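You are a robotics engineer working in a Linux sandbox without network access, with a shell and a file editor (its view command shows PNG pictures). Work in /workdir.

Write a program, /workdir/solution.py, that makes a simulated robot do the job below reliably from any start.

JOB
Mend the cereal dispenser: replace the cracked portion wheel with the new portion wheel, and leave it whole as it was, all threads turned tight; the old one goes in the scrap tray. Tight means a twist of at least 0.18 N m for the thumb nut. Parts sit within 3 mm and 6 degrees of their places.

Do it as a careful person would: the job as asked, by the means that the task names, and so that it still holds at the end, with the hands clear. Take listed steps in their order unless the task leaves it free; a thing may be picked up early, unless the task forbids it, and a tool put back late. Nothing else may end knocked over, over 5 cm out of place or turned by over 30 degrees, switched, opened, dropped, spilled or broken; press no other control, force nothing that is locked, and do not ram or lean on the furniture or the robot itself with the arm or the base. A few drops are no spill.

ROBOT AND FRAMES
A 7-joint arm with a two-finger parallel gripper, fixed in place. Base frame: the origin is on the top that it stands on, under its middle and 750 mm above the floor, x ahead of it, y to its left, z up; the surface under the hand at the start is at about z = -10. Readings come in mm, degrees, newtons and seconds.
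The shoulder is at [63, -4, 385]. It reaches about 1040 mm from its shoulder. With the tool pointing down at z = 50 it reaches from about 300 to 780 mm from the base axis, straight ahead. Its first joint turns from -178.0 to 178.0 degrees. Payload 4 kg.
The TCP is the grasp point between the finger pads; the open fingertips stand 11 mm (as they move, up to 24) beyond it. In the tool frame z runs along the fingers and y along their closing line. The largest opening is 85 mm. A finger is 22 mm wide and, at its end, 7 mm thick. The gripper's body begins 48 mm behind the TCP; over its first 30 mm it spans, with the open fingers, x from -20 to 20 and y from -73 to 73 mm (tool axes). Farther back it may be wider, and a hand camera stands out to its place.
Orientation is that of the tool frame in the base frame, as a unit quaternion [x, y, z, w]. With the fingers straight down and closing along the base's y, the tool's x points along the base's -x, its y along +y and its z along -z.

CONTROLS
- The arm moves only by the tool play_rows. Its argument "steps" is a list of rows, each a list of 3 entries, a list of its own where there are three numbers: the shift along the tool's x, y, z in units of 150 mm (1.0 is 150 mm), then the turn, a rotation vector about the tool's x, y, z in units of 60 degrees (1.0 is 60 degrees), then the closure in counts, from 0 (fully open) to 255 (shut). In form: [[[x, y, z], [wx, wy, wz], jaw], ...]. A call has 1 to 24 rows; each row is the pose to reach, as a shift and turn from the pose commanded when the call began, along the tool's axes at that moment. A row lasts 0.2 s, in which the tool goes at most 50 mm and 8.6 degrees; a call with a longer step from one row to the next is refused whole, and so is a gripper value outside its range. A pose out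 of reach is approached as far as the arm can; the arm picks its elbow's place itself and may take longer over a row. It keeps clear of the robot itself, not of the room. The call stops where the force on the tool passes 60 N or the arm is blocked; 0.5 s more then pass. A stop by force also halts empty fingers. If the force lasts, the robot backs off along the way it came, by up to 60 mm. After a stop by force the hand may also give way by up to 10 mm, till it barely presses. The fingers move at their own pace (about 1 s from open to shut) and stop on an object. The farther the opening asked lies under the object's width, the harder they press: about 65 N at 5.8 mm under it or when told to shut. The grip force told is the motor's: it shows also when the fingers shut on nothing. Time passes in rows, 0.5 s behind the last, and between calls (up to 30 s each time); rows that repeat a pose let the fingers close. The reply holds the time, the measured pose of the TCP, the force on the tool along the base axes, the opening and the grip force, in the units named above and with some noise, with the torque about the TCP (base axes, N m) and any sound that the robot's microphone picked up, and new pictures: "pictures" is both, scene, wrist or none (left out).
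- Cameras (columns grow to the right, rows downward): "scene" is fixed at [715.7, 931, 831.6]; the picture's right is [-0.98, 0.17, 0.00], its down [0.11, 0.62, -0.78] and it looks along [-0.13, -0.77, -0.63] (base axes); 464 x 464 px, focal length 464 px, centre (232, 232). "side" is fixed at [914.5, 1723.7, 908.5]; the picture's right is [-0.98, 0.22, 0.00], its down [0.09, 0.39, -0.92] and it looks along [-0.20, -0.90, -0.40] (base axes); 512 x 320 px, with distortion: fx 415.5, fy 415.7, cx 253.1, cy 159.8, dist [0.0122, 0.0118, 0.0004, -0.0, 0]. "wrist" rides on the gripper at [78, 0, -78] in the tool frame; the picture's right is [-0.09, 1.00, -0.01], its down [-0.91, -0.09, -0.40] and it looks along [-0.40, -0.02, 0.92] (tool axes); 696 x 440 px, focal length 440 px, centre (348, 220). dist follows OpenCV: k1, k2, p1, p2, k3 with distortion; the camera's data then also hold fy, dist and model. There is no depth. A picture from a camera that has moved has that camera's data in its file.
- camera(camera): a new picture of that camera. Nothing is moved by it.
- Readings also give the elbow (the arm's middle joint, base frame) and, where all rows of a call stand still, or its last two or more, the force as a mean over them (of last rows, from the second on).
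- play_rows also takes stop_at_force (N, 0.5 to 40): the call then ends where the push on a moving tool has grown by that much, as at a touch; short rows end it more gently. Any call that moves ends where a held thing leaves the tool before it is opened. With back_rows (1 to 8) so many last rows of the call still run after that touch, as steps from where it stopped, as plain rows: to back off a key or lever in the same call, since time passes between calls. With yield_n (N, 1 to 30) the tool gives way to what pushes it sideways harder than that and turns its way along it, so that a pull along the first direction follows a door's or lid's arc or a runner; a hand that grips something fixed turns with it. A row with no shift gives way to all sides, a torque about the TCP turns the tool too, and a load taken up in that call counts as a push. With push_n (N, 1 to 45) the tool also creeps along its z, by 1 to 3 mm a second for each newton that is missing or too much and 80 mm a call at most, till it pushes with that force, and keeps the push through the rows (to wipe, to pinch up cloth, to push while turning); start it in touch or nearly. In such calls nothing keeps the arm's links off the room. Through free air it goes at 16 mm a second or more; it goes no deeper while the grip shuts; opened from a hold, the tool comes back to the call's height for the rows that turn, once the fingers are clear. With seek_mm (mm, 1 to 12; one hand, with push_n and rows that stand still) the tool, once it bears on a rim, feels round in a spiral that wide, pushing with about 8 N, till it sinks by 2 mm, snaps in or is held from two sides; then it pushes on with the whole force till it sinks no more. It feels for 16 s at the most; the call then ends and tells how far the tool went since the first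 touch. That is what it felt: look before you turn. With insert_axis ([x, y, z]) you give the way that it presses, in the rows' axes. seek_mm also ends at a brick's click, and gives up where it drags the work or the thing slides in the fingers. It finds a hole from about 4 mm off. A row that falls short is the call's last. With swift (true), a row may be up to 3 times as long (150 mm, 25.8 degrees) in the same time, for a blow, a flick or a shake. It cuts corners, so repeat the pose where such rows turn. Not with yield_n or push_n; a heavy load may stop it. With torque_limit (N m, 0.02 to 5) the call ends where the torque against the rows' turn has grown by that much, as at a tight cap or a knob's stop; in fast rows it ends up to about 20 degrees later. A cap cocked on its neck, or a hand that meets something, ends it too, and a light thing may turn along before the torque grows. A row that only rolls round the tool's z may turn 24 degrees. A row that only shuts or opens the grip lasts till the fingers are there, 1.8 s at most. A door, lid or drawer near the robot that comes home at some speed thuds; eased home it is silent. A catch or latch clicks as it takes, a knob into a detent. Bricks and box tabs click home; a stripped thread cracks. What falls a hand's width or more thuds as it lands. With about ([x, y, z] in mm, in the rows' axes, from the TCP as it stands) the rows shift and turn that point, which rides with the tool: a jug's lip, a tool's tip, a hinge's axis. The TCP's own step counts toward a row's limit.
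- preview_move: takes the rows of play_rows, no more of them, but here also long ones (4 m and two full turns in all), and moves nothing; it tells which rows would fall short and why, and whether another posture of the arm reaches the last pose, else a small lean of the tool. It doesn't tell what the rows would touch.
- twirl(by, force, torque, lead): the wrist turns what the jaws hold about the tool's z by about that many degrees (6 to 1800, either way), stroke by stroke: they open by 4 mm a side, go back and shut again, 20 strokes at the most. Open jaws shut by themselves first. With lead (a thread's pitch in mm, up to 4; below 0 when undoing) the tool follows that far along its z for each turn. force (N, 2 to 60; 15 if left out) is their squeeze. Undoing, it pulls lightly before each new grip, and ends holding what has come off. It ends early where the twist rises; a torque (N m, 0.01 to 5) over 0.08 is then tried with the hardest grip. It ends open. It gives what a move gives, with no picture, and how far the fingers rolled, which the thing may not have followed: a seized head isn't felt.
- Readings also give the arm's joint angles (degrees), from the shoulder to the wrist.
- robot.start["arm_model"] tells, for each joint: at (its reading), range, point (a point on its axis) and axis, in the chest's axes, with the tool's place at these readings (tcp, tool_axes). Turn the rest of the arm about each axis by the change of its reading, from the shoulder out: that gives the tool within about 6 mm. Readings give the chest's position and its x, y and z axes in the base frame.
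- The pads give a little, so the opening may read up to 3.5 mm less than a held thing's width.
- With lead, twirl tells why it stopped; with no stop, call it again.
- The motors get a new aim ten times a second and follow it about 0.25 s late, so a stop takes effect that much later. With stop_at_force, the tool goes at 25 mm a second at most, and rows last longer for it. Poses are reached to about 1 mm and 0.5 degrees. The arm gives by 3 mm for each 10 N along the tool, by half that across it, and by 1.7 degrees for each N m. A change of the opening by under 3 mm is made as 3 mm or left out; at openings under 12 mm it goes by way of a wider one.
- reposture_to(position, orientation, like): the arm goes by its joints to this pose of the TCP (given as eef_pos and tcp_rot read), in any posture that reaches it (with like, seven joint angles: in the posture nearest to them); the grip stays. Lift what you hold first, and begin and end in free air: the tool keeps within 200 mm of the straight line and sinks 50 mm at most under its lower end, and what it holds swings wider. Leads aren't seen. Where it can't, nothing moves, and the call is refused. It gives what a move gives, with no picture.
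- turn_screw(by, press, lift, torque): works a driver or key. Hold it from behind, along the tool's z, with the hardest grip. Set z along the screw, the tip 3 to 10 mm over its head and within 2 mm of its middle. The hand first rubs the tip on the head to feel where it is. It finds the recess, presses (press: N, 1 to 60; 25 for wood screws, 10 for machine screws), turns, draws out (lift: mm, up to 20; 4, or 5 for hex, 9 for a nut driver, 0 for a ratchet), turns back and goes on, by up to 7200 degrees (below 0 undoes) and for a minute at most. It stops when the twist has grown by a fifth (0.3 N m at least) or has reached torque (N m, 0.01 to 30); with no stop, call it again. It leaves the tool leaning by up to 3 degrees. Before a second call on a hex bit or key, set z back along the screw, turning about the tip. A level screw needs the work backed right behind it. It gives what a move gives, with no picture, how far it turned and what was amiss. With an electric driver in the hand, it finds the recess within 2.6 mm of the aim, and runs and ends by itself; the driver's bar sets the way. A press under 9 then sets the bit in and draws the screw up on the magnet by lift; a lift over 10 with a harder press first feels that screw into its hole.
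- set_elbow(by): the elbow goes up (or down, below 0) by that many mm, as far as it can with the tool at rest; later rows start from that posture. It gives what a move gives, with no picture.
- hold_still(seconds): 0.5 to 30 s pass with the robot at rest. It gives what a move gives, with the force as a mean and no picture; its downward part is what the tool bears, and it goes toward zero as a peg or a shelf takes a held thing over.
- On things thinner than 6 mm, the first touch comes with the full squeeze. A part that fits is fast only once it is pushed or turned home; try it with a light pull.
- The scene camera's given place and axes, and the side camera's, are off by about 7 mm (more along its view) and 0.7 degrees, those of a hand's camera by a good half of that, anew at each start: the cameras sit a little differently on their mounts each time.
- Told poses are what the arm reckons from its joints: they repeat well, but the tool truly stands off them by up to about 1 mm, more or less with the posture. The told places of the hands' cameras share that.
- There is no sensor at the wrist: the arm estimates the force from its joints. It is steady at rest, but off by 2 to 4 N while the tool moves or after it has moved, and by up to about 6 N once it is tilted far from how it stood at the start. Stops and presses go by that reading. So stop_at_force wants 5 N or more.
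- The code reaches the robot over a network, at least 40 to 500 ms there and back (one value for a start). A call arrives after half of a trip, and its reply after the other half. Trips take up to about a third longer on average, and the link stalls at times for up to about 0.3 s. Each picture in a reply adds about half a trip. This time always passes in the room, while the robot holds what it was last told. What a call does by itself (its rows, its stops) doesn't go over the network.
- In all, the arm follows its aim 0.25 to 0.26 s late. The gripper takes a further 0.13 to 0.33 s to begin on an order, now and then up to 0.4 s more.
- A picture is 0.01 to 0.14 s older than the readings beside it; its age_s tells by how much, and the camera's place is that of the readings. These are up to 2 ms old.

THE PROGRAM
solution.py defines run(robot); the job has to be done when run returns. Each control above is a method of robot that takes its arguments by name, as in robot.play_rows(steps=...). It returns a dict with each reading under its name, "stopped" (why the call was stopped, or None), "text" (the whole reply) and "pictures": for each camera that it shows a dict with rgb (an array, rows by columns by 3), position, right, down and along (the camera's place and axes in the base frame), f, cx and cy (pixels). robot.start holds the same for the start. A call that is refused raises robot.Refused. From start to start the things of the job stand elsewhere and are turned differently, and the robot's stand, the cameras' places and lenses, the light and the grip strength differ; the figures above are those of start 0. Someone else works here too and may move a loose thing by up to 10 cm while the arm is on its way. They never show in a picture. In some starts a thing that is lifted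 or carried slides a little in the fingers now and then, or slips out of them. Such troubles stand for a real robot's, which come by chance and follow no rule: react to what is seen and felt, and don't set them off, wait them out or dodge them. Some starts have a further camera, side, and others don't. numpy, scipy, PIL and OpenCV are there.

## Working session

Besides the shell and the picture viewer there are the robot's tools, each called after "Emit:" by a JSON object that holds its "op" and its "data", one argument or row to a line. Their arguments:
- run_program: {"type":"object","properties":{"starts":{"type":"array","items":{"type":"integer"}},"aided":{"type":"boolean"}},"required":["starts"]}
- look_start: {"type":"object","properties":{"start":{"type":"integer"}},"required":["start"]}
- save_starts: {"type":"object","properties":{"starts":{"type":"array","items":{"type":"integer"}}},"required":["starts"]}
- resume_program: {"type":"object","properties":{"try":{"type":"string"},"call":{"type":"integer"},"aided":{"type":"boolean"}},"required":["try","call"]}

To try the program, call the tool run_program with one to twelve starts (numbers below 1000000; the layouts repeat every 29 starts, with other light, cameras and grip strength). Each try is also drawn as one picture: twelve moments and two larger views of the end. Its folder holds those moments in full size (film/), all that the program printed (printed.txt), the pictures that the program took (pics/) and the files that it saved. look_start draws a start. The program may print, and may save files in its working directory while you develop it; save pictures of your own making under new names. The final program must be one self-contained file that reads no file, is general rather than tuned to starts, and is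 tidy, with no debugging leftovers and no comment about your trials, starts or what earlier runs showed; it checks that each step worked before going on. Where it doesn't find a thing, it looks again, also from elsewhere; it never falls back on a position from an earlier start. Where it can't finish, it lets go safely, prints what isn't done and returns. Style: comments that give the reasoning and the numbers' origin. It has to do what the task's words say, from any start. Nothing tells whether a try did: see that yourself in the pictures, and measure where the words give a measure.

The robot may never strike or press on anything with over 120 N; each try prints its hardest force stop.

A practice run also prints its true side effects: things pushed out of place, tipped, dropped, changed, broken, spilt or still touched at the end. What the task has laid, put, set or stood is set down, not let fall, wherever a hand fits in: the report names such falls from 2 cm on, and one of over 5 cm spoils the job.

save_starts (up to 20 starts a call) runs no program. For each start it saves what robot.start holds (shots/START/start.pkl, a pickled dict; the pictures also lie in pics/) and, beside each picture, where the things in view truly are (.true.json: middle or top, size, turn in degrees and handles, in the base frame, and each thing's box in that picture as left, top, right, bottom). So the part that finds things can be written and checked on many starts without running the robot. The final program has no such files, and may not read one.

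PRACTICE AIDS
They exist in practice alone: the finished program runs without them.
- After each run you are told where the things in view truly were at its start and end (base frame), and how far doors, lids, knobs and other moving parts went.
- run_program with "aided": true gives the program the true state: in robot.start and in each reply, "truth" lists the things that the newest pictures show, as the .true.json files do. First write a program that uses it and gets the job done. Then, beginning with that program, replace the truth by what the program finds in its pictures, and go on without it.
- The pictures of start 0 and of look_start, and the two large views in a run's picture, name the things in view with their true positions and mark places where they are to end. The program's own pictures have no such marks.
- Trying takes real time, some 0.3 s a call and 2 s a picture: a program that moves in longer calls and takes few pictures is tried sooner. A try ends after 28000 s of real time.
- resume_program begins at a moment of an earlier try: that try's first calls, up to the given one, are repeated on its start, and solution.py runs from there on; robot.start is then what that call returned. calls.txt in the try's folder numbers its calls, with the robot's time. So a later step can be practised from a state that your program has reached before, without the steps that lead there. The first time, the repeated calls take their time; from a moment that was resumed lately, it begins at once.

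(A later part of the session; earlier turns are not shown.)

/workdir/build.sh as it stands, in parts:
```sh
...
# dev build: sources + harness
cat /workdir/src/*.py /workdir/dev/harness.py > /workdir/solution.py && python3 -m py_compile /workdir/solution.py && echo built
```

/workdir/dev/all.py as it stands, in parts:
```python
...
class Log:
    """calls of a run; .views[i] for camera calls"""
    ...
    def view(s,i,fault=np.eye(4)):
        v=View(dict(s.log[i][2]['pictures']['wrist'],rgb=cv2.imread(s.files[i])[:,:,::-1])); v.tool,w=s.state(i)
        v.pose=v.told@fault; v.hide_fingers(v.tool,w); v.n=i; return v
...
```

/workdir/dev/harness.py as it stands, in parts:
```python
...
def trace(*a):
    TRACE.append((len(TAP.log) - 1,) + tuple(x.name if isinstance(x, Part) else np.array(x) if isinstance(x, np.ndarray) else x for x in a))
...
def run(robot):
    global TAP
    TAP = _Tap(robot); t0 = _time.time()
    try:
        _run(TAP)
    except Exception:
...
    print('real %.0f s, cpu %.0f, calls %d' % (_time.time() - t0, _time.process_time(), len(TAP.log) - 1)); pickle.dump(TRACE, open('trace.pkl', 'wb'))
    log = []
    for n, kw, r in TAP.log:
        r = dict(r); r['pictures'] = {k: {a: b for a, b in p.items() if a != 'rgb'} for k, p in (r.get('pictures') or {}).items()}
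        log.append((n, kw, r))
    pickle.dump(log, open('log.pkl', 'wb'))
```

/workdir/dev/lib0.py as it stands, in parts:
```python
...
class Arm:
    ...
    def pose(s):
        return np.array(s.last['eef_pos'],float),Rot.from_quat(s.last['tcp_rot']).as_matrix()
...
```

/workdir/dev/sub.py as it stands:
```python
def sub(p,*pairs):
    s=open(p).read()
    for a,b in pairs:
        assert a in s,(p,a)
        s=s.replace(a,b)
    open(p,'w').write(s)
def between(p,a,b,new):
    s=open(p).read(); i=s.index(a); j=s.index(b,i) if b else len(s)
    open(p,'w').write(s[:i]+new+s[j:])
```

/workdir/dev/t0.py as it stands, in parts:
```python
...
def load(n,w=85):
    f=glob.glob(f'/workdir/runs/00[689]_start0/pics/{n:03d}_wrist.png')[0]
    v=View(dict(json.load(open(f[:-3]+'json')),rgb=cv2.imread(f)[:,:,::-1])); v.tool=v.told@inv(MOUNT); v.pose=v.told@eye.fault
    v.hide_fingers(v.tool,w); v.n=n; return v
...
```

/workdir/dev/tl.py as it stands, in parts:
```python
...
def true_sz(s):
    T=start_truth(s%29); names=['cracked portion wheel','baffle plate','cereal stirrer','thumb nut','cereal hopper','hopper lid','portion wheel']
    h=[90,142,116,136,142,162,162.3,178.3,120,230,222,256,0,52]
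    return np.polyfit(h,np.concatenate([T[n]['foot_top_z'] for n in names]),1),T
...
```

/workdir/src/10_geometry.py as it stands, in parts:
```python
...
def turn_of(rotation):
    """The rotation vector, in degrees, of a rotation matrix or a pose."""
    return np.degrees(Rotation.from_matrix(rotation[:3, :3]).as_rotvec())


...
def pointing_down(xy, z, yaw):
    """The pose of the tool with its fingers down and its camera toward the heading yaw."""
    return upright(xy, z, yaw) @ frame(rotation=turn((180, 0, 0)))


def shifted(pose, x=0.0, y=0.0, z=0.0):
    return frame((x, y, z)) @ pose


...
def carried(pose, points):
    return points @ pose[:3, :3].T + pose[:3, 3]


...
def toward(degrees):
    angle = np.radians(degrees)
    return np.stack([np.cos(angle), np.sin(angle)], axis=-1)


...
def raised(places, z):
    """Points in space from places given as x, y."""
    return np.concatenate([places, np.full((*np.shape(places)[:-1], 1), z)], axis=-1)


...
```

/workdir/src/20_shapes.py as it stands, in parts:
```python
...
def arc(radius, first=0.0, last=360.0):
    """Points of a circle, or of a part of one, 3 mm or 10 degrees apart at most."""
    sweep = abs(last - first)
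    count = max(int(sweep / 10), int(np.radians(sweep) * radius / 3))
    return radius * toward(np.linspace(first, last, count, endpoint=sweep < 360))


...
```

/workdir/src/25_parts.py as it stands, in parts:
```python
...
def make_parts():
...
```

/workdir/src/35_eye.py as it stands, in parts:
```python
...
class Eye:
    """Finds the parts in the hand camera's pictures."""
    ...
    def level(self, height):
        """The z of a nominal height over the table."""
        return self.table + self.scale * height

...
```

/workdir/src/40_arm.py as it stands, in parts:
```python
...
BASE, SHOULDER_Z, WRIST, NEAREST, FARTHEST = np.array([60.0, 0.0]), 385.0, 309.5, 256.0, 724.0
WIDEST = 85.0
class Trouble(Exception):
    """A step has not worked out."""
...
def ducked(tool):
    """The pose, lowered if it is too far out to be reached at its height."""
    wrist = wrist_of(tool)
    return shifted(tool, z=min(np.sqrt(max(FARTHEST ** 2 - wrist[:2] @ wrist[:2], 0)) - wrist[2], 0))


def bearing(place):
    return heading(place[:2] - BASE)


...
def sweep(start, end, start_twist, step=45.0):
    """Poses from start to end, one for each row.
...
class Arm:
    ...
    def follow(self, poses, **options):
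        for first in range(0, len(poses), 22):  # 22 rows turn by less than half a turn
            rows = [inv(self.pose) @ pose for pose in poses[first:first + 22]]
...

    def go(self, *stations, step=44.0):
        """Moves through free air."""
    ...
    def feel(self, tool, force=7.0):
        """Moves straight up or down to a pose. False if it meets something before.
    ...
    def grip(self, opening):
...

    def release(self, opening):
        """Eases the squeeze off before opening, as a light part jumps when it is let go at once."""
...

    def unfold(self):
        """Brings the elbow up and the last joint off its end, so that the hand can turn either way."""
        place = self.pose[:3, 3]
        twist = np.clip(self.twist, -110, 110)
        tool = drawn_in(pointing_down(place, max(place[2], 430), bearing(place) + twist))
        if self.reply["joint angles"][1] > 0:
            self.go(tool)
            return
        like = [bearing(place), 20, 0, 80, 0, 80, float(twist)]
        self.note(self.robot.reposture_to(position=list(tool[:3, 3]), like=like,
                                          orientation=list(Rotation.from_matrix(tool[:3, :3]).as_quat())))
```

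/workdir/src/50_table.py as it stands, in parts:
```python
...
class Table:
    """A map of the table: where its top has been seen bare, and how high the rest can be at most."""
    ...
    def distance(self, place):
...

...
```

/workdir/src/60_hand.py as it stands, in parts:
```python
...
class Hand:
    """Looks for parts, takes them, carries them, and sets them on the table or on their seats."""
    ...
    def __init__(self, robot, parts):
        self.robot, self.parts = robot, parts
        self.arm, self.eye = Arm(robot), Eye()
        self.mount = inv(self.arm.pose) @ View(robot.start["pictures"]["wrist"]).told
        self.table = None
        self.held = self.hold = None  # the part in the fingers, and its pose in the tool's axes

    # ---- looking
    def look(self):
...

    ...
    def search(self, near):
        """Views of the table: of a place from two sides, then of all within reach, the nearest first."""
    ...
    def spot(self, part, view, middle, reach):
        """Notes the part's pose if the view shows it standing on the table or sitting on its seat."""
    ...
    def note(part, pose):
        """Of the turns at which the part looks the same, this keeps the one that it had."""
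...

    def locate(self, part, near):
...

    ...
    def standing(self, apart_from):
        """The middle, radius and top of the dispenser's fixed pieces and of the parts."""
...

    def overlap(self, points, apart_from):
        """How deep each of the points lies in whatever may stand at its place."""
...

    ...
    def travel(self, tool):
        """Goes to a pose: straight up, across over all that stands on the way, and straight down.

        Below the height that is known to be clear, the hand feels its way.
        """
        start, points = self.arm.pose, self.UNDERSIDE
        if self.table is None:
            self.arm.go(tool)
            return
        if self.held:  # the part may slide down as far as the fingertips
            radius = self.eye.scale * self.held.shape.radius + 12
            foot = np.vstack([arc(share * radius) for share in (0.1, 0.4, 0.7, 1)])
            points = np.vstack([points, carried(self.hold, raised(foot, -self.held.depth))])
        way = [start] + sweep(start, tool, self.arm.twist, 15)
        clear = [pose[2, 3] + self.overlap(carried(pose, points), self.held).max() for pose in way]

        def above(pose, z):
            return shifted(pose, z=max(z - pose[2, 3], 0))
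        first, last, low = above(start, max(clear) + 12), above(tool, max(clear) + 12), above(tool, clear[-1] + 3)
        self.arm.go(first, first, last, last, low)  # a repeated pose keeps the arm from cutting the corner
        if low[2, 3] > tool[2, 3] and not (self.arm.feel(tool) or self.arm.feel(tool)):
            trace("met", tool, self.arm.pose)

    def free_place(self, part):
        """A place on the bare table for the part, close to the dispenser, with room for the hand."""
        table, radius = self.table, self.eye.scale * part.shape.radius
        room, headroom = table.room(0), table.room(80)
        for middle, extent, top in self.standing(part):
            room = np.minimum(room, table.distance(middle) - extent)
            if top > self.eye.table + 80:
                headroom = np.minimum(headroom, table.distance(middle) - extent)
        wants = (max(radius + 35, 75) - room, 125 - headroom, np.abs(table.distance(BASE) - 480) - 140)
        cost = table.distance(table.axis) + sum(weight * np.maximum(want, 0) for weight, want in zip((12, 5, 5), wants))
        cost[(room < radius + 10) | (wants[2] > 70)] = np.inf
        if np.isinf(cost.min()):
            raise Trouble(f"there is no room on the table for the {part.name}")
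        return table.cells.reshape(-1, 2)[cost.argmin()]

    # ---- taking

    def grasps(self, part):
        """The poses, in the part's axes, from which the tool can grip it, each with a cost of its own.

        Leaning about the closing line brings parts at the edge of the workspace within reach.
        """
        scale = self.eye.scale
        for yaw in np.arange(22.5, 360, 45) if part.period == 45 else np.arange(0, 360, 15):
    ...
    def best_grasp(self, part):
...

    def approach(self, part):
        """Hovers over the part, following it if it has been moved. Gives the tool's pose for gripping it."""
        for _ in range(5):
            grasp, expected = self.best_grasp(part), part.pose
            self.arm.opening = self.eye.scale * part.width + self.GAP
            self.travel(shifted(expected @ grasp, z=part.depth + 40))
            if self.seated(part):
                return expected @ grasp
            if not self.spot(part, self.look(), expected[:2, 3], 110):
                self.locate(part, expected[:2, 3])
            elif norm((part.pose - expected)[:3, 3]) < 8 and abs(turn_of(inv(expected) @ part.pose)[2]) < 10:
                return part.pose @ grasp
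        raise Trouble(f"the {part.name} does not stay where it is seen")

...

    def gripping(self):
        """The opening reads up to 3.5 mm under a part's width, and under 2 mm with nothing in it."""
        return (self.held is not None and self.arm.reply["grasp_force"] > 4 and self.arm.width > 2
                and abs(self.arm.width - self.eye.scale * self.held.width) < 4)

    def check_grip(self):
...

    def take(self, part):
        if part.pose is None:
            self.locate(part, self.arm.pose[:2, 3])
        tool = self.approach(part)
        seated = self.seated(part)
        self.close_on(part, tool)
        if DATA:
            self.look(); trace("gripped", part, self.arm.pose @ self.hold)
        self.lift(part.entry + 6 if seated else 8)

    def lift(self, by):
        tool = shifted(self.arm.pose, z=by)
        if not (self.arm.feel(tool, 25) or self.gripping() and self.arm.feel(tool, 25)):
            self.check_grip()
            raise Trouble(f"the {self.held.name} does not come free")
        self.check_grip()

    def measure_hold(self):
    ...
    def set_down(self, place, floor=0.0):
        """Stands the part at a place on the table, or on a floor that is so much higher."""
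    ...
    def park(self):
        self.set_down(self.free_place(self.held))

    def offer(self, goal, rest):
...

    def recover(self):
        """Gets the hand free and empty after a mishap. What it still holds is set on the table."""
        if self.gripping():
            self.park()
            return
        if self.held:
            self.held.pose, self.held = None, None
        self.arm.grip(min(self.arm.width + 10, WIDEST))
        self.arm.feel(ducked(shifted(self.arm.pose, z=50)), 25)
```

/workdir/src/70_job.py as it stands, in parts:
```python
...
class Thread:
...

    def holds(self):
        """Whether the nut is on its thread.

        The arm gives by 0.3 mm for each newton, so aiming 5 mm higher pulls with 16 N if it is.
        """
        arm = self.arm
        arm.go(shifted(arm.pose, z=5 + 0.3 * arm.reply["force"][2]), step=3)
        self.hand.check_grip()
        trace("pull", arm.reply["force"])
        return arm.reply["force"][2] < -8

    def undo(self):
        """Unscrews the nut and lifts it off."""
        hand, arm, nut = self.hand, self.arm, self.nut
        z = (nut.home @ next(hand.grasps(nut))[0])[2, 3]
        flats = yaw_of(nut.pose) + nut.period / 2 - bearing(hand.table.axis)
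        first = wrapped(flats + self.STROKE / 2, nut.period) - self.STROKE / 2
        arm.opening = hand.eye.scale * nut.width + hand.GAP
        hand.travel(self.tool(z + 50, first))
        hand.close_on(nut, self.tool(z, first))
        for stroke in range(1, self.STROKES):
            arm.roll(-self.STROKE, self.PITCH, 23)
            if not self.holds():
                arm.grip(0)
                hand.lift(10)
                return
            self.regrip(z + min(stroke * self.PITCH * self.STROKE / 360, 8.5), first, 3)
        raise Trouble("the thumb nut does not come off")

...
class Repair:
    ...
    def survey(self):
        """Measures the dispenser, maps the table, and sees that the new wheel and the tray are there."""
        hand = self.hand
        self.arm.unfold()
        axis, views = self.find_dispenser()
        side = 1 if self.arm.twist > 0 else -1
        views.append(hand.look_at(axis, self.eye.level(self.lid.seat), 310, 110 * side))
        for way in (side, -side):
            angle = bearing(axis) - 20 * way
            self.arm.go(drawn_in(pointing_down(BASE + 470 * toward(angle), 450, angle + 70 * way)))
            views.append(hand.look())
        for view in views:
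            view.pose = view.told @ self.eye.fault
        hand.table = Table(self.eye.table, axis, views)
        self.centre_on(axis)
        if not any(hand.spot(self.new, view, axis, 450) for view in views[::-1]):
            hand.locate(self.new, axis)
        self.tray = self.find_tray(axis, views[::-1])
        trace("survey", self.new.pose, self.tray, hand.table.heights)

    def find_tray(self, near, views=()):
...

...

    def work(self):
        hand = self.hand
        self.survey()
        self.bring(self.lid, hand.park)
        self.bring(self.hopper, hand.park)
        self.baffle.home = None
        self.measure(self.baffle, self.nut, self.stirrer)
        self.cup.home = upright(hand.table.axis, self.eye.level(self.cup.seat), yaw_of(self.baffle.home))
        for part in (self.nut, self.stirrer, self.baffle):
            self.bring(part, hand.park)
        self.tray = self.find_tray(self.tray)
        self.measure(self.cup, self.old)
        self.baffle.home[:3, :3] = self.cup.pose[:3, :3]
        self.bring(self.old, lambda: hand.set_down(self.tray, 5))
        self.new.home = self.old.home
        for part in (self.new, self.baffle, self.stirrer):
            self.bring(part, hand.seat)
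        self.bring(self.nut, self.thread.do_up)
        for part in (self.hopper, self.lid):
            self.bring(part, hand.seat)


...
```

View /workdir/v/m.png

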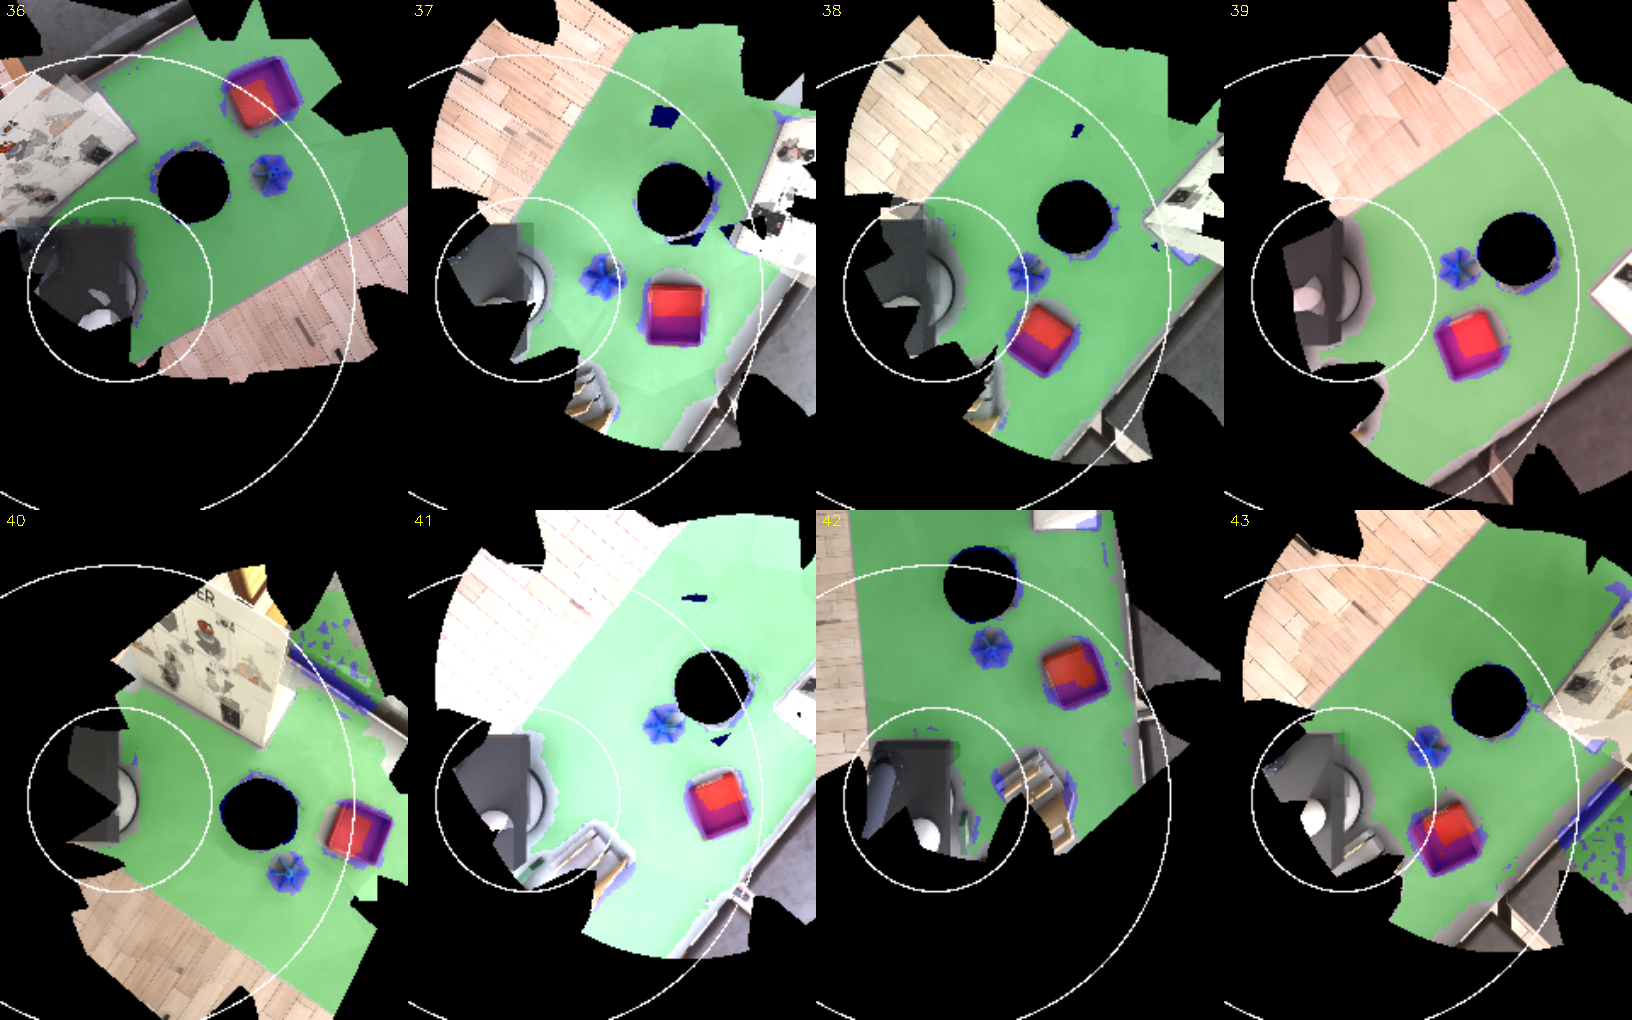

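```bash
cd /workdir && python3 dev/tl.py 018_start40 166 176 | cut -c1-170
```

```text
018_start40 [ 0.96 -2.99]
166 t344 1 471.5 -43.5 137.4 tw-14 w 45.2 g0 F-3 -4 1 Tz -0.01 
167 t346 5 471.5 -43.9 197.9 tw-13 w 45.2 g0 F0 -0 1 Tz -0.14 
168 PIC 203_ 
    168 seated new wheel (471.6 -43.9 83.5 y25.9 t0.0) (472.3 -43.6 83.6 y25.7 t0.2) 0.854
169 t351 22 315.2 109.7 215.0 tw107 w 59.2 g0 F-0 -1 -1 Tz -0.34 
170 t353 6 316.5 110.3 78.3 tw107 w 59.2 g0 F1 -1 1 Tz -0.09 
171 PIC 206_ 
172 t354 3 317.3 110.0 45.3 tw107 w 59.2 g0 F-1 1 1 Tz -0.02  baffle plate 256 23 foot -3 y100 t0
173 t356 5 stop_a=7.0 316.2 108.6 27.2 tw107 w 59.2 g0 F-2 0 1 Tz -0.07 
174 t358 1 316.2 108.6 27.1 tw107 w 0.0 g36 F-2 0 1 Tz -0.09 
    174 trouble the baffle plate is not between the fingers
175 t359 1 316.2 108.6 27.0 tw107 w 10.0 g0 F-2 0 1 Tz -0.08 
176 t362 12 stop_a=25 316.6 108.8 76.7 tw107 w 10.0 g0 F-1 -0 -2 Tz -0.22 
```

```bash
cd /workdir && python3 - <<'E'
exec(open('dev/sub.py').read())
between('src/40_arm.py','    def unfold(self',None,'''    def cramped(self):
        """Whether the upper arm leans back or the wrist has turned over, as it can close to the base."""
        _, shoulder, _, _, forearm, wrist, _ = self.reply["joint angles"]
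        return shoulder < 0 or wrist < 0 or abs(forearm) > 85

    def unfold(self):
        """Goes high up into the plain posture, in which the hand can turn far either way."""
        self.follow(sweep(self.pose, shifted(self.pose, z=max(400 - self.pose[2, 3], 0)), self.twist))
        angle, twist = bearing(self.pose[:, 3]), float(np.clip(self.twist, -110, 110))
        out = np.clip(norm(self.pose[:2, 3] - BASE), 380, 560)
        tool = pointing_down(BASE + out * toward(angle), 430, angle + twist)
        if self.cramped():
            self.note(self.robot.reposture_to(position=list(tool[:3, 3]), like=[angle, 20, 0, 80, 0, 80, twist],
                                              orientation=list(Rotation.from_matrix(tool[:3, :3]).as_quat())))
        else:
            self.go(tool)
''')
between('src/60_hand.py','        start, points = self.arm.pose, self.UNDERSIDE','    # ---- taking','''        if self.table is None:
            self.arm.go(tool)
            return
        if self.arm.cramped() and tool[2, 3] + norm((tool - self.arm.pose)[:2, 3]) > 200:
            self.arm.unfold()
        start, points = self.arm.pose, self.UNDERSIDE
        if self.held:  # the part may slide down as far as the fingertips
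            radius = self.eye.scale * self.held.shape.radius + 12
            foot = np.vstack([arc(share * radius) for share in (0.1, 0.4, 0.7, 1)])
            points = np.vstack([points, carried(self.hold, raised(foot, -self.held.depth))])
        way = [start] + sweep(start, tool, self.arm.twist, 15)
        clear = [pose[2, 3] + self.overlap(carried(pose, points), self.held).max() for pose in way]

        def above(pose, z):
            return shifted(pose, z=max(z - pose[2, 3], 0))
        first, last, low = above(start, max(clear) + 12), above(tool, max(clear) + 12), above(tool, clear[-1] + 3)
        self.arm.go(first, first, last, last, low)  # a repeated pose keeps the arm from cutting the corner
        if low[2, 3] > tool[2, 3] and not (self.arm.feel(tool) or self.arm.feel(tool)):
            trace("met", tool, self.arm.pose)

    def reserve(self, part):
        """Picks a place on the bare table for the part, close to the dispenser and with room for the hand.

        It is best well inside the arm's reach, so that the part stays there if someone moves it.
        """
        table, scale = self.table, self.eye.scale
        self.berths.pop(part, None)
        room, headroom = table.room(0), table.room(80)
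        for middle, extent, top in self.standing(part) + list(self.berths.values()):
            room = np.minimum(room, table.distance(middle) - extent)
            if top > self.eye.table + 80:
                headroom = np.minimum(headroom, table.distance(middle) - extent)
        radius, out = max(scale * part.shape.radius, 35), np.abs(table.distance(BASE) - 490)
        cost = table.distance(table.axis)
        for want, weight, most in ((radius + 28 - room, 12, 18), (115 - headroom, 5, 45), (out - 120, 4, 90)):
            cost += np.where(want > most, np.inf, weight * np.maximum(want, 0))
        if np.isinf(cost.min()):
            return False
        self.berths[part] = (table.cells.reshape(-1, 2)[cost.argmin()], radius, self.eye.level(part.shape.height))
        return True

''')
between('src/60_hand.py','    def approach(self','    def gripping','''    def straddle(self, part, tool):
        """Lowers the open fingers round the part. False if they land on something."""
        self.arm.go(shifted(tool, z=part.depth + 8), step=20)
        return self.arm.feel(tool) or self.arm.feel(tool) or self.arm.pose[2, 3] < tool[2, 3] + 3

    def stays(self, part, leeway):
        """Looks whether the part is where it was thought to be, and finds it again if not."""
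        expected = part.pose
        if self.seated(part):
            return True
        if not self.spot(part, self.look(), expected[:2, 3], 110):
            part.pose = None
            return False
        return norm((part.pose - expected)[:3, 3]) < leeway and norm(turn_of(inv(expected) @ part.pose)) < 10

    def approach(self, part):
        """Brings the open fingers round the part, following it if it is moved meanwhile."""
        near = self.arm.pose[:2, 3]
        for _ in range(6):
            if part.pose is None:
                self.locate(part, near)
            grasp, near = self.best_grasp(part), part.pose[:2, 3]
            self.arm.opening = self.eye.scale * part.width + self.GAP
            hover = shifted(part.pose @ grasp, z=part.depth + 40)
            self.travel(hover)
            if self.arm.pose[2, 3] > hover[2, 3] + 10:
                break
            if self.stays(part, 8):
                down = self.straddle(part, part.pose @ grasp)
                if self.stays(part, 4) and down:
                    return
                self.arm.go(hover, step=20)
        raise Trouble(f"the fingers do not get round the {part.name}")

    def close_on(self, part):
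        self.arm.grip(0)
        self.held, self.hold = part, inv(self.arm.pose) @ part.pose
        self.hold[1, 3] = np.sign(self.hold[1, 3]) * self.eye.scale * part.wall  # the pads centre what they grip
        self.check_grip()

''')
between('src/60_hand.py','    def take(self','    def lift','''    def take(self, part):
        self.approach(part)
        seated = self.seated(part)
        self.close_on(part)
        trace("gripped", part, self.arm.pose @ self.hold)
        self.lift(part.entry + 6 if seated else 8)

''')
between('src/60_hand.py','    def recover(self',None,'''    def recover(self):
        """Gets the hand free and empty after a mishap. What it still holds is set on the table."""
        part, z = self.held, self.arm.pose[2, 3]
        if self.gripping():
            over_dispenser = norm((self.arm.pose @ self.hold)[:2, 3] - self.table.axis) < self.CORNERS
            rise = max(self.eye.level(part.seat + part.entry) - self.foot(), 0) * over_dispenser + 10
            self.arm.feel(shifted(self.arm.pose, z=rise), 25)
            if self.gripping() and self.arm.pose[2, 3] > z + rise - 5:
                self.park()
                return
        self.held = None
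        if part:
            part.pose = None
        self.arm.release(min(self.arm.width + 12, WIDEST))
        self.arm.feel(ducked(shifted(self.arm.pose, z=50)), 25)
''')
sub('src/60_hand.py',
('''        self.set_down(self.free_place(self.held))
''','''        if not self.reserve(self.held):
            raise Trouble(f"there is no room on the table for the {self.held.name}")
        self.set_down(self.berths.pop(self.held)[0])
'''),
("        self.table = None\n","        self.table = None\n        self.berths = {}  # the middle, radius and top that parts will have on the table\n"),
('''        if not (self.arm.feel(tool, 25) or self.gripping() and self.arm.feel(tool, 25)):
            self.check_grip()
            raise Trouble(f"the {self.held.name} does not come free")
        self.check_grip()
''','''        for _ in range(2):
            self.arm.feel(tool, 25)
            self.check_grip()
            if self.arm.pose[2, 3] > tool[2, 3] - 4:
                return
        raise Trouble(f"the {self.held.name} does not come free")
'''))
between('src/70_job.py','    def holds(self','    def undo','''    def holds(self):
        """Whether the nut is on its thread: then it does not follow a pull of about 10 N."""
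        arm, start = self.arm, self.arm.pose[2, 3]
        for pull in range(3):
            arm.go(shifted(arm.pose, z=3 if pull else 6), step=3)
            self.hand.check_grip()
            trace("pull", arm.pose[2, 3] - start, arm.reply["force"])
            if arm.pose[2, 3] > start + 2.5 or arm.reply["force"][2] < -6:
                break
        return arm.pose[2, 3] <= start + 2.5

''')
sub('src/70_job.py',
('''        trace("survey"''','''        for _ in chain([None], hand.search(axis)):  # more of the table is looked at until there is room
            hand.berths.clear()
            if all(hand.reserve(part) for part in (self.hopper, self.baffle, self.lid, self.stirrer, self.nut)):
                break
        else:
            raise Trouble("there is no room on the table for the parts")
        trace("survey"'''),
('''    def work(self):''','''    def scrap(self):
        """Stands the old wheel in the tray, and sees that the tray is still round it."""
        self.hand.set_down(self.tray, 5)
        self.tray = self.find_tray(self.tray)
        if norm(self.old.pose[:2, 3] - self.tray) > 20:
            raise Trouble("the scrap tray has been moved")

    def work(self):'''),
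("lambda: hand.set_down(self.tray, 5)","self.scrap"))
sub('dev/harness.py',("print('CRASH', traceback.format_exc()[-400:])","print('CRASH', traceback.format_exc().strip().split('\\n')[-1][:120]); open('crash.txt', 'w').write(traceback.format_exc())"))
E
cat > dev/t_park.py <<'E'
__name__='x'
exec(open('/workdir/dev/tl.py').read())
class R: pass
for d in sorted(sum([glob.glob('/workdir/runs/'+a+'*') for a in sys.argv[1:]],[])):
    L=Log(d.split('/')[-1]); TR=pickle.load(open(L.d+'/trace.pkl','rb')); (S,Z),TT=true_sz(L.start)
    s=[t for t in TR if t[1]=='survey'][0]; c=[t for t in TR if t[1]=='centre'][0]
    vs=[L.view(i,c[5]) for i in L.idx if 0<i<=s[0]]
    h=Hand.__new__(Hand); h.parts=make_parts()[:-1]; h.eye=Eye(); h.eye.scale,h.eye.table=c[3],c[4]; h.table=Table(c[4],c[2],vs); h.berths={}; h.parts[-1].pose=s[2]
    ok=[h.reserve(h.parts[i]) for i in (1,4,0,3,2)]
    print(L.start,len(vs),'tray',s[3]-TT['scrap']['top'][:2],all(ok),[(int(norm(b[0]-BASE)),int(norm(b[0]-c[2]))) for b in h.berths.values()])
E
python3 dev/t_park.py 016 017 018; ./build.sh
```

```text
29 8 tray [-4.1   0.23] True [(425, 220), (603, 234), (582, 208), (484, 280), (436, 365)]
30 8 tray [ 2.8 -1. ] True [(434, 219), (609, 312), (609, 255), (531, 177), (321, 179)]
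31 8 tray [ 0.34 -0.07] True [(489, 230), (554, 254), (615, 215), (368, 296), (358, 187)]
32 8 tray [ 0.63 -1.23] True [(517, 220), (562, 241), (365, 205), (539, 372), (611, 178)]
33 8 tray [-0.61 -2.46] True [(608, 226), (421, 311), (381, 299), (511, 208), (636, 227)]
34 13 tray [-1.39  0.95] True [(417, 220), (571, 231), (593, 311), (561, 361), (597, 322)]
35 8 tray [-1.59 -2.3 ] True [(523, 230), (596, 253), (362, 213), (492, 323), (458, 413)]
36 8 tray [-0.86  0.17] True [(434, 227), (569, 238), (611, 356), (347, 289), (586, 328)]
36 8 tray [0.1  0.04] True [(370, 227), (550, 235), (550, 318), (658, 359), (315, 190)]
37 8 tray [-0.56 -1.04] True [(500, 228), (325, 231), (457, 520), (610, 297), (549, 199)]
38 8 tray [ 1.05 -0.41] True [(446, 220), (566, 232), (608, 312), (613, 196), (533, 330)]
39 8 tray [-1.76 -2.15] True [(576, 225), (393, 225), (606, 227), (597, 341), (500, 461)]
40 8 tray [ 1.64 -0.21] True [(425, 222), (581, 224), (602, 332), (335, 185), (652, 306)]
41 8 tray [ 0.66 -1.77] True [(545, 226), (368, 301), (376, 309), (405, 417), (511, 190)]
42 8 tray [ 0.28 -0.58] True [(503, 226), (345, 304), (363, 340), (609, 198), (379, 368)]
43 8 tray [ 0.55 -1.69] True [(578, 222), (392, 223), (576, 225), (440, 220), (510, 307)]
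built
```

```bash
cd /workdir && wc -l src/*.py dev/harness.py && cat src/00_head.py src/10_geometry.py src/20_shapes.py src/25_parts.py
```

```text
    7 src/00_head.py
   85 src/10_geometry.py
  112 src/20_shapes.py
   67 src/25_parts.py
   78 src/30_view.py
  155 src/35_eye.py
  150 src/40_arm.py
   81 src/50_table.py
  345 src/60_hand.py
  251 src/70_job.py
   38 dev/harness.py
 1369 total
from dataclasses import dataclass
from itertools import chain

import cv2
import numpy as np
from numpy.linalg import inv, norm
from scipy.spatial.transform import Rotation


# ---------------------------------------------------------------- geometry

def frame(position=(0, 0, 0), rotation=None):
    """A rigid pose as a 4 x 4 matrix."""
    pose = np.eye(4)
    pose[:3, 3] = position
    if rotation is not None:
        pose[:3, :3] = rotation
    return pose


def turn(degrees):
    """The rotation matrix of a rotation vector in degrees."""
    return Rotation.from_rotvec(np.radians(degrees)).as_matrix()


def turn_of(rotation):
    """The rotation vector, in degrees, of a rotation matrix or a pose."""
    return np.degrees(Rotation.from_matrix(rotation[:3, :3]).as_rotvec())


def upright(xy, z, yaw=0.0):
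    """The pose of a thing that stands with its foot at the height z."""
    return frame((xy[0], xy[1], z), turn((0, 0, yaw)))


def pointing_down(xy, z, yaw):
    """The pose of the tool with its fingers down and its camera toward the heading yaw."""
    return upright(xy, z, yaw) @ frame(rotation=turn((180, 0, 0)))


def shifted(pose, x=0.0, y=0.0, z=0.0):
    return frame((x, y, z)) @ pose


def nudged(pose, change):
    """The pose moved in its own axes by three shifts (mm) and a rotation vector (degrees)."""
    return pose @ frame(change[:3], turn(change[3:6]))


def carried(pose, points):
    return points @ pose[:3, :3].T + pose[:3, 3]


def heading(vector):
    return float(np.degrees(np.arctan2(vector[1], vector[0])))


def toward(degrees):
    angle = np.radians(degrees)
    return np.stack([np.cos(angle), np.sin(angle)], axis=-1)


def yaw_of(pose):
    return heading(pose[:, 0])


def tilt_of(pose):
    return float(np.degrees(np.arccos(np.clip(pose[2, 2], -1, 1))))


def wrapped(angle, period=360.0):
    return (angle + period / 2) % period - period / 2


def unit(vectors):
    return vectors / np.maximum(norm(vectors, axis=-1, keepdims=True), 1e-9)


def raised(places, z):
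    """Points in space from places given as x, y."""
    return np.concatenate([places, np.full((*np.shape(places)[:-1], 1), z)], axis=-1)


def grid(middle, reach, step):
    """The places of a square grid round middle; x grows along its rows."""
    line = np.arange(-(reach // step), reach // step + 1) * step
    return np.stack(np.meshgrid(line, line), axis=-1) + np.asarray(middle)[:2]


def paint(image, loops):
    """Sets to 1 what the loops enclose; they are given in pixels, fractions included."""
    cv2.fillPoly(image, [np.int32(np.clip(loop, -1e5, 1e5) * 16) for loop in loops], 1, shift=4)


# ---------------------------------------------------------------- the parts

def arc(radius, first=0.0, last=360.0):
    """Points of a circle, or of a part of one, 3 mm or 10 degrees apart at most."""
    sweep = abs(last - first)
    count = max(int(sweep / 10), int(np.radians(sweep) * radius / 3))
    return radius * toward(np.linspace(first, last, count, endpoint=sweep < 360))


def bar(angle, near, far, width):
    """A rectangle that runs outward along the heading angle."""
    corners = np.array([(near, -width / 2), (far, -width / 2), (far, width / 2), (near, width / 2)])
    return corners @ turn((0, 0, angle))[:2, :2].T


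class Shape:
    """A body of upright prisms, each given as (low, high, outer loop, holes ...).

    mark is the radius of a bore or a cap in the middle of its top.
    """

    CELL, HALF = 0.5, 100.0

    def __init__(self, *prisms, mark=0.0):
        self.prisms = prisms
        size = int(2 * self.HALF / self.CELL)
        self.top = np.full((size, size), -np.inf, np.float32)
        self.bottom = np.full((size, size), np.inf, np.float32)
        rows = []
        for low, high, *loops in prisms:
            cover = np.zeros((size, size), np.uint8)
            paint(cover, [(loop + self.HALF) / self.CELL for loop in loops])
            self.top[cover > 0] = np.maximum(self.top[cover > 0], high)
            self.bottom[cover > 0] = np.minimum(self.bottom[cover > 0], low)
            for loop in [loops[0]] + [hole[::-1] for hole in loops[1:]]:
                rows += self.edges(loop, low, high)
        self.points, self.along, self.face_a, self.face_b = np.array(rows).transpose(1, 0, 2)
        self.height = self.points[:, 2].max()
        self.level = self.points[:, 2].mean()
        self.radius = norm(self.points[:, :2], axis=1).max()
        inward = -raised(arc(1), 0)[:36 if mark else 0]
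        self.mark = np.array([(0, 0, self.height) - mark * inward, np.cross(inward, (0, 0, 1)), inward])

    @staticmethod
    def edges(loop, low, high):
        """Points on a prism's edges, each with the edge's direction and its two faces' normals."""
        sides = np.roll(loop, -1, axis=0) - loop
        along = raised(unit(sides), 0)
        out = np.cross(along, (0, 0, 1))
        rows = []
        for i, (corner, side) in enumerate(zip(loop, sides)):
            count = max(1, int(norm(side) / 2))
            for share in (np.arange(count) + 0.5) / count:
                for z, up in ((low, -1), (high, 1)):
                    rows.append(((*(corner + share * side), z), along[i], out[i], (0, 0, up)))
            for z in np.arange(low + 2, high - 1.9, 2):
                rows.append(((*corner, z), (0, 0, 1), out[i - 1], out[i]))
        return rows

    def contains(self, points):
        cell = np.rint((points[..., :2] + self.HALF) / self.CELL)
        column, row = np.moveaxis(np.clip(cell, 0, len(self.top) - 1).astype(int), -1, 0)
        return (self.bottom[row, column] < points[..., 2]) & (points[..., 2] < self.top[row, column])

    def outline(self, eye):
        """The edge points that stand against the background as seen from eye,
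        with their directions along the edge and out of the body."""
        ray = unit(self.points - eye)
        keep = (ray * self.face_a).sum(1) * (ray * self.face_b).sum(1) < 0
        points, along, ray = self.points[keep], self.along[keep], ray[keep]
        out = unit(np.cross(along, ray))
        out *= np.sign((out * (self.face_a + self.face_b)[keep]).sum(1))[:, None]
        span = np.hypot(2 * self.radius, self.height)
        line = points + np.arange(-span, span, 1.5)[:, None, None] * ray
        free = ~(self.contains(line + 0.9 * out) | self.contains(line + 2.5 * out)).any(0)
        return np.hstack([[points[free], along[free], out[free]], self.mark])

    def pattern(self, project, size):
        """A filter that answers where the body stands out; project gives its points' places in it."""
        inside = np.zeros((size, size), np.uint8)
        for low, high, *loops in self.prisms:
            for z in np.linspace(low, high, int((high - low) / 4) + 2):
                paint(inside, [project(raised(loop, z)) for loop in loops])
        return contrast(inside, 4)


class Bands:
    """A clear tube, of which only the dark bands round its two ends show well."""

    def __init__(self, radius, height, band):
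        self.radius, self.height, self.level = radius, height, height - band / 2
        self.rims = ((0, -1), (band, 1), (height - band, -1), (height, 1))

    def outline(self, eye):
        ring = arc(self.radius)
        ring = ring[np.abs((unit(eye - raised(ring, self.height / 2))[:, :2] * unit(ring)).sum(1)) > 0.12]
        along = np.cross((0, 0, 1), unit(raised(ring, 0)))
        return np.hstack([[raised(ring, z), along, raised(0 * ring, up)] for z, up in self.rims])

    def pattern(self, project, size):
        inside = np.zeros((size, size), np.uint8)
        ring = project(raised(arc(self.radius), self.level))
        cv2.polylines(inside, [np.int32(ring * 16)], True, 1, shift=4)
        return contrast(inside, 2)


def contrast(inside, border):
    """The filter for the mean inside a mask less the mean in a border round it."""
    around = cv2.dilate(inside, np.ones((3, 3), np.uint8), iterations=border) - inside
    return np.float32(inside / inside.sum() - around / around.sum())


def dark(rgb):
    return -rgb.max(-1)


def white(rgb):
    return rgb.min(-1)


def red(rgb):
    return rgb[..., 0] - (rgb[..., 1] + rgb[..., 2]) / 2


def blue(rgb):
    return rgb[..., 2] - rgb[..., 0]


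def yellow(rgb):
    return rgb[..., :2].min(-1) - rgb[..., 2] - np.maximum(rgb[..., 0] - 1.5 * rgb[..., 1], 0) / 2


@dataclass(eq=False)
class Part:
    """One thing of the job. Lengths are nominal; the dispenser's own scale multiplies them."""

    name: str
    shape: Shape
    colour: callable  # what is higher on the part than around it
    period: float = 0  # the turn after which it looks the same; 0 if it is round
    seat: float = 0  # height of its foot over the table when it is in its place
    entry: float = 0  # how far over the seat it first meets the dispenser
    width: float = 0  # where it is gripped
    depth: float = 0  # how far the fingertips go down beside it
    wall: float = 0  # how far from its axis it is gripped
    pose: np.ndarray = None  # where it was last seen or left
    home: np.ndarray = None  # where it belongs


def lobed(radius, depth, lobes):
    angles = np.arange(0, 360, 5)
    return (radius + depth * np.cos(np.radians(lobes * angles)))[:, None] * toward(angles)


def make_parts():
    """The parts in the order in which they come off, then the new wheel and the fixed cup that holds it.

    The measures were taken from close pictures of them.
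    """
    wheel = Shape((0, 52.2, arc(12.1)), *[(0.6, 23.9, bar(angle, 10, 53.6, 3.9)) for angle in range(0, 360, 60)],
                  mark=4.6)
    window = np.r_[arc(53.2, 30, 150), arc(19.2, 150, 30)]
    baffle = Shape((0.5, 4.2, arc(66.6), window), (0.5, 4.2, bar(90, 60, 84, 15)), (0.5, 9.2, arc(62.3), arc(53.2)),
                   (0.5, 20.1, arc(19.2)), mark=13.4)
    stirrer = Shape((0.2, 20.1, arc(12.15)), *[(1.9, 6.4, bar(angle, 10, 43.8, 3.9)) for angle in (0, 120, 240)],
                    mark=4.5)
    cup = Shape((0, 26.1, arc(62.7), arc(56.5)), *[(0, 35.9, bar(90, 70.2, 84, 6.6) + (x, 0)) for x in (-12.6, 12.6)])
    return [
        Part("lid", Shape((7.3, 11.1, arc(65.9)), (12, 32, arc(13)), mark=13), dark, 0, 222, 8, 26, 15),
        Part("hopper", Bands(64, 110, 5), dark, 0, 120, 9, 4, 30, 62),
        Part("thumb nut", Shape((3.7, 15, lobed(15.7, 0.57, 8))), dark, 45, 162.3, 11, 32, 12),
        Part("stirrer", stirrer, white, 120, 142, 31, 24, 10),
        Part("baffle plate", baffle, red, 360, 116, 26, 38, 12),
        Part("cracked wheel", wheel, yellow, 60, 90, 83, 24, 20),
        Part("new wheel", wheel, blue, 60, 90, 83, 24, 20),
        Part("cup", cup, white, 360, 90),
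    ]
```

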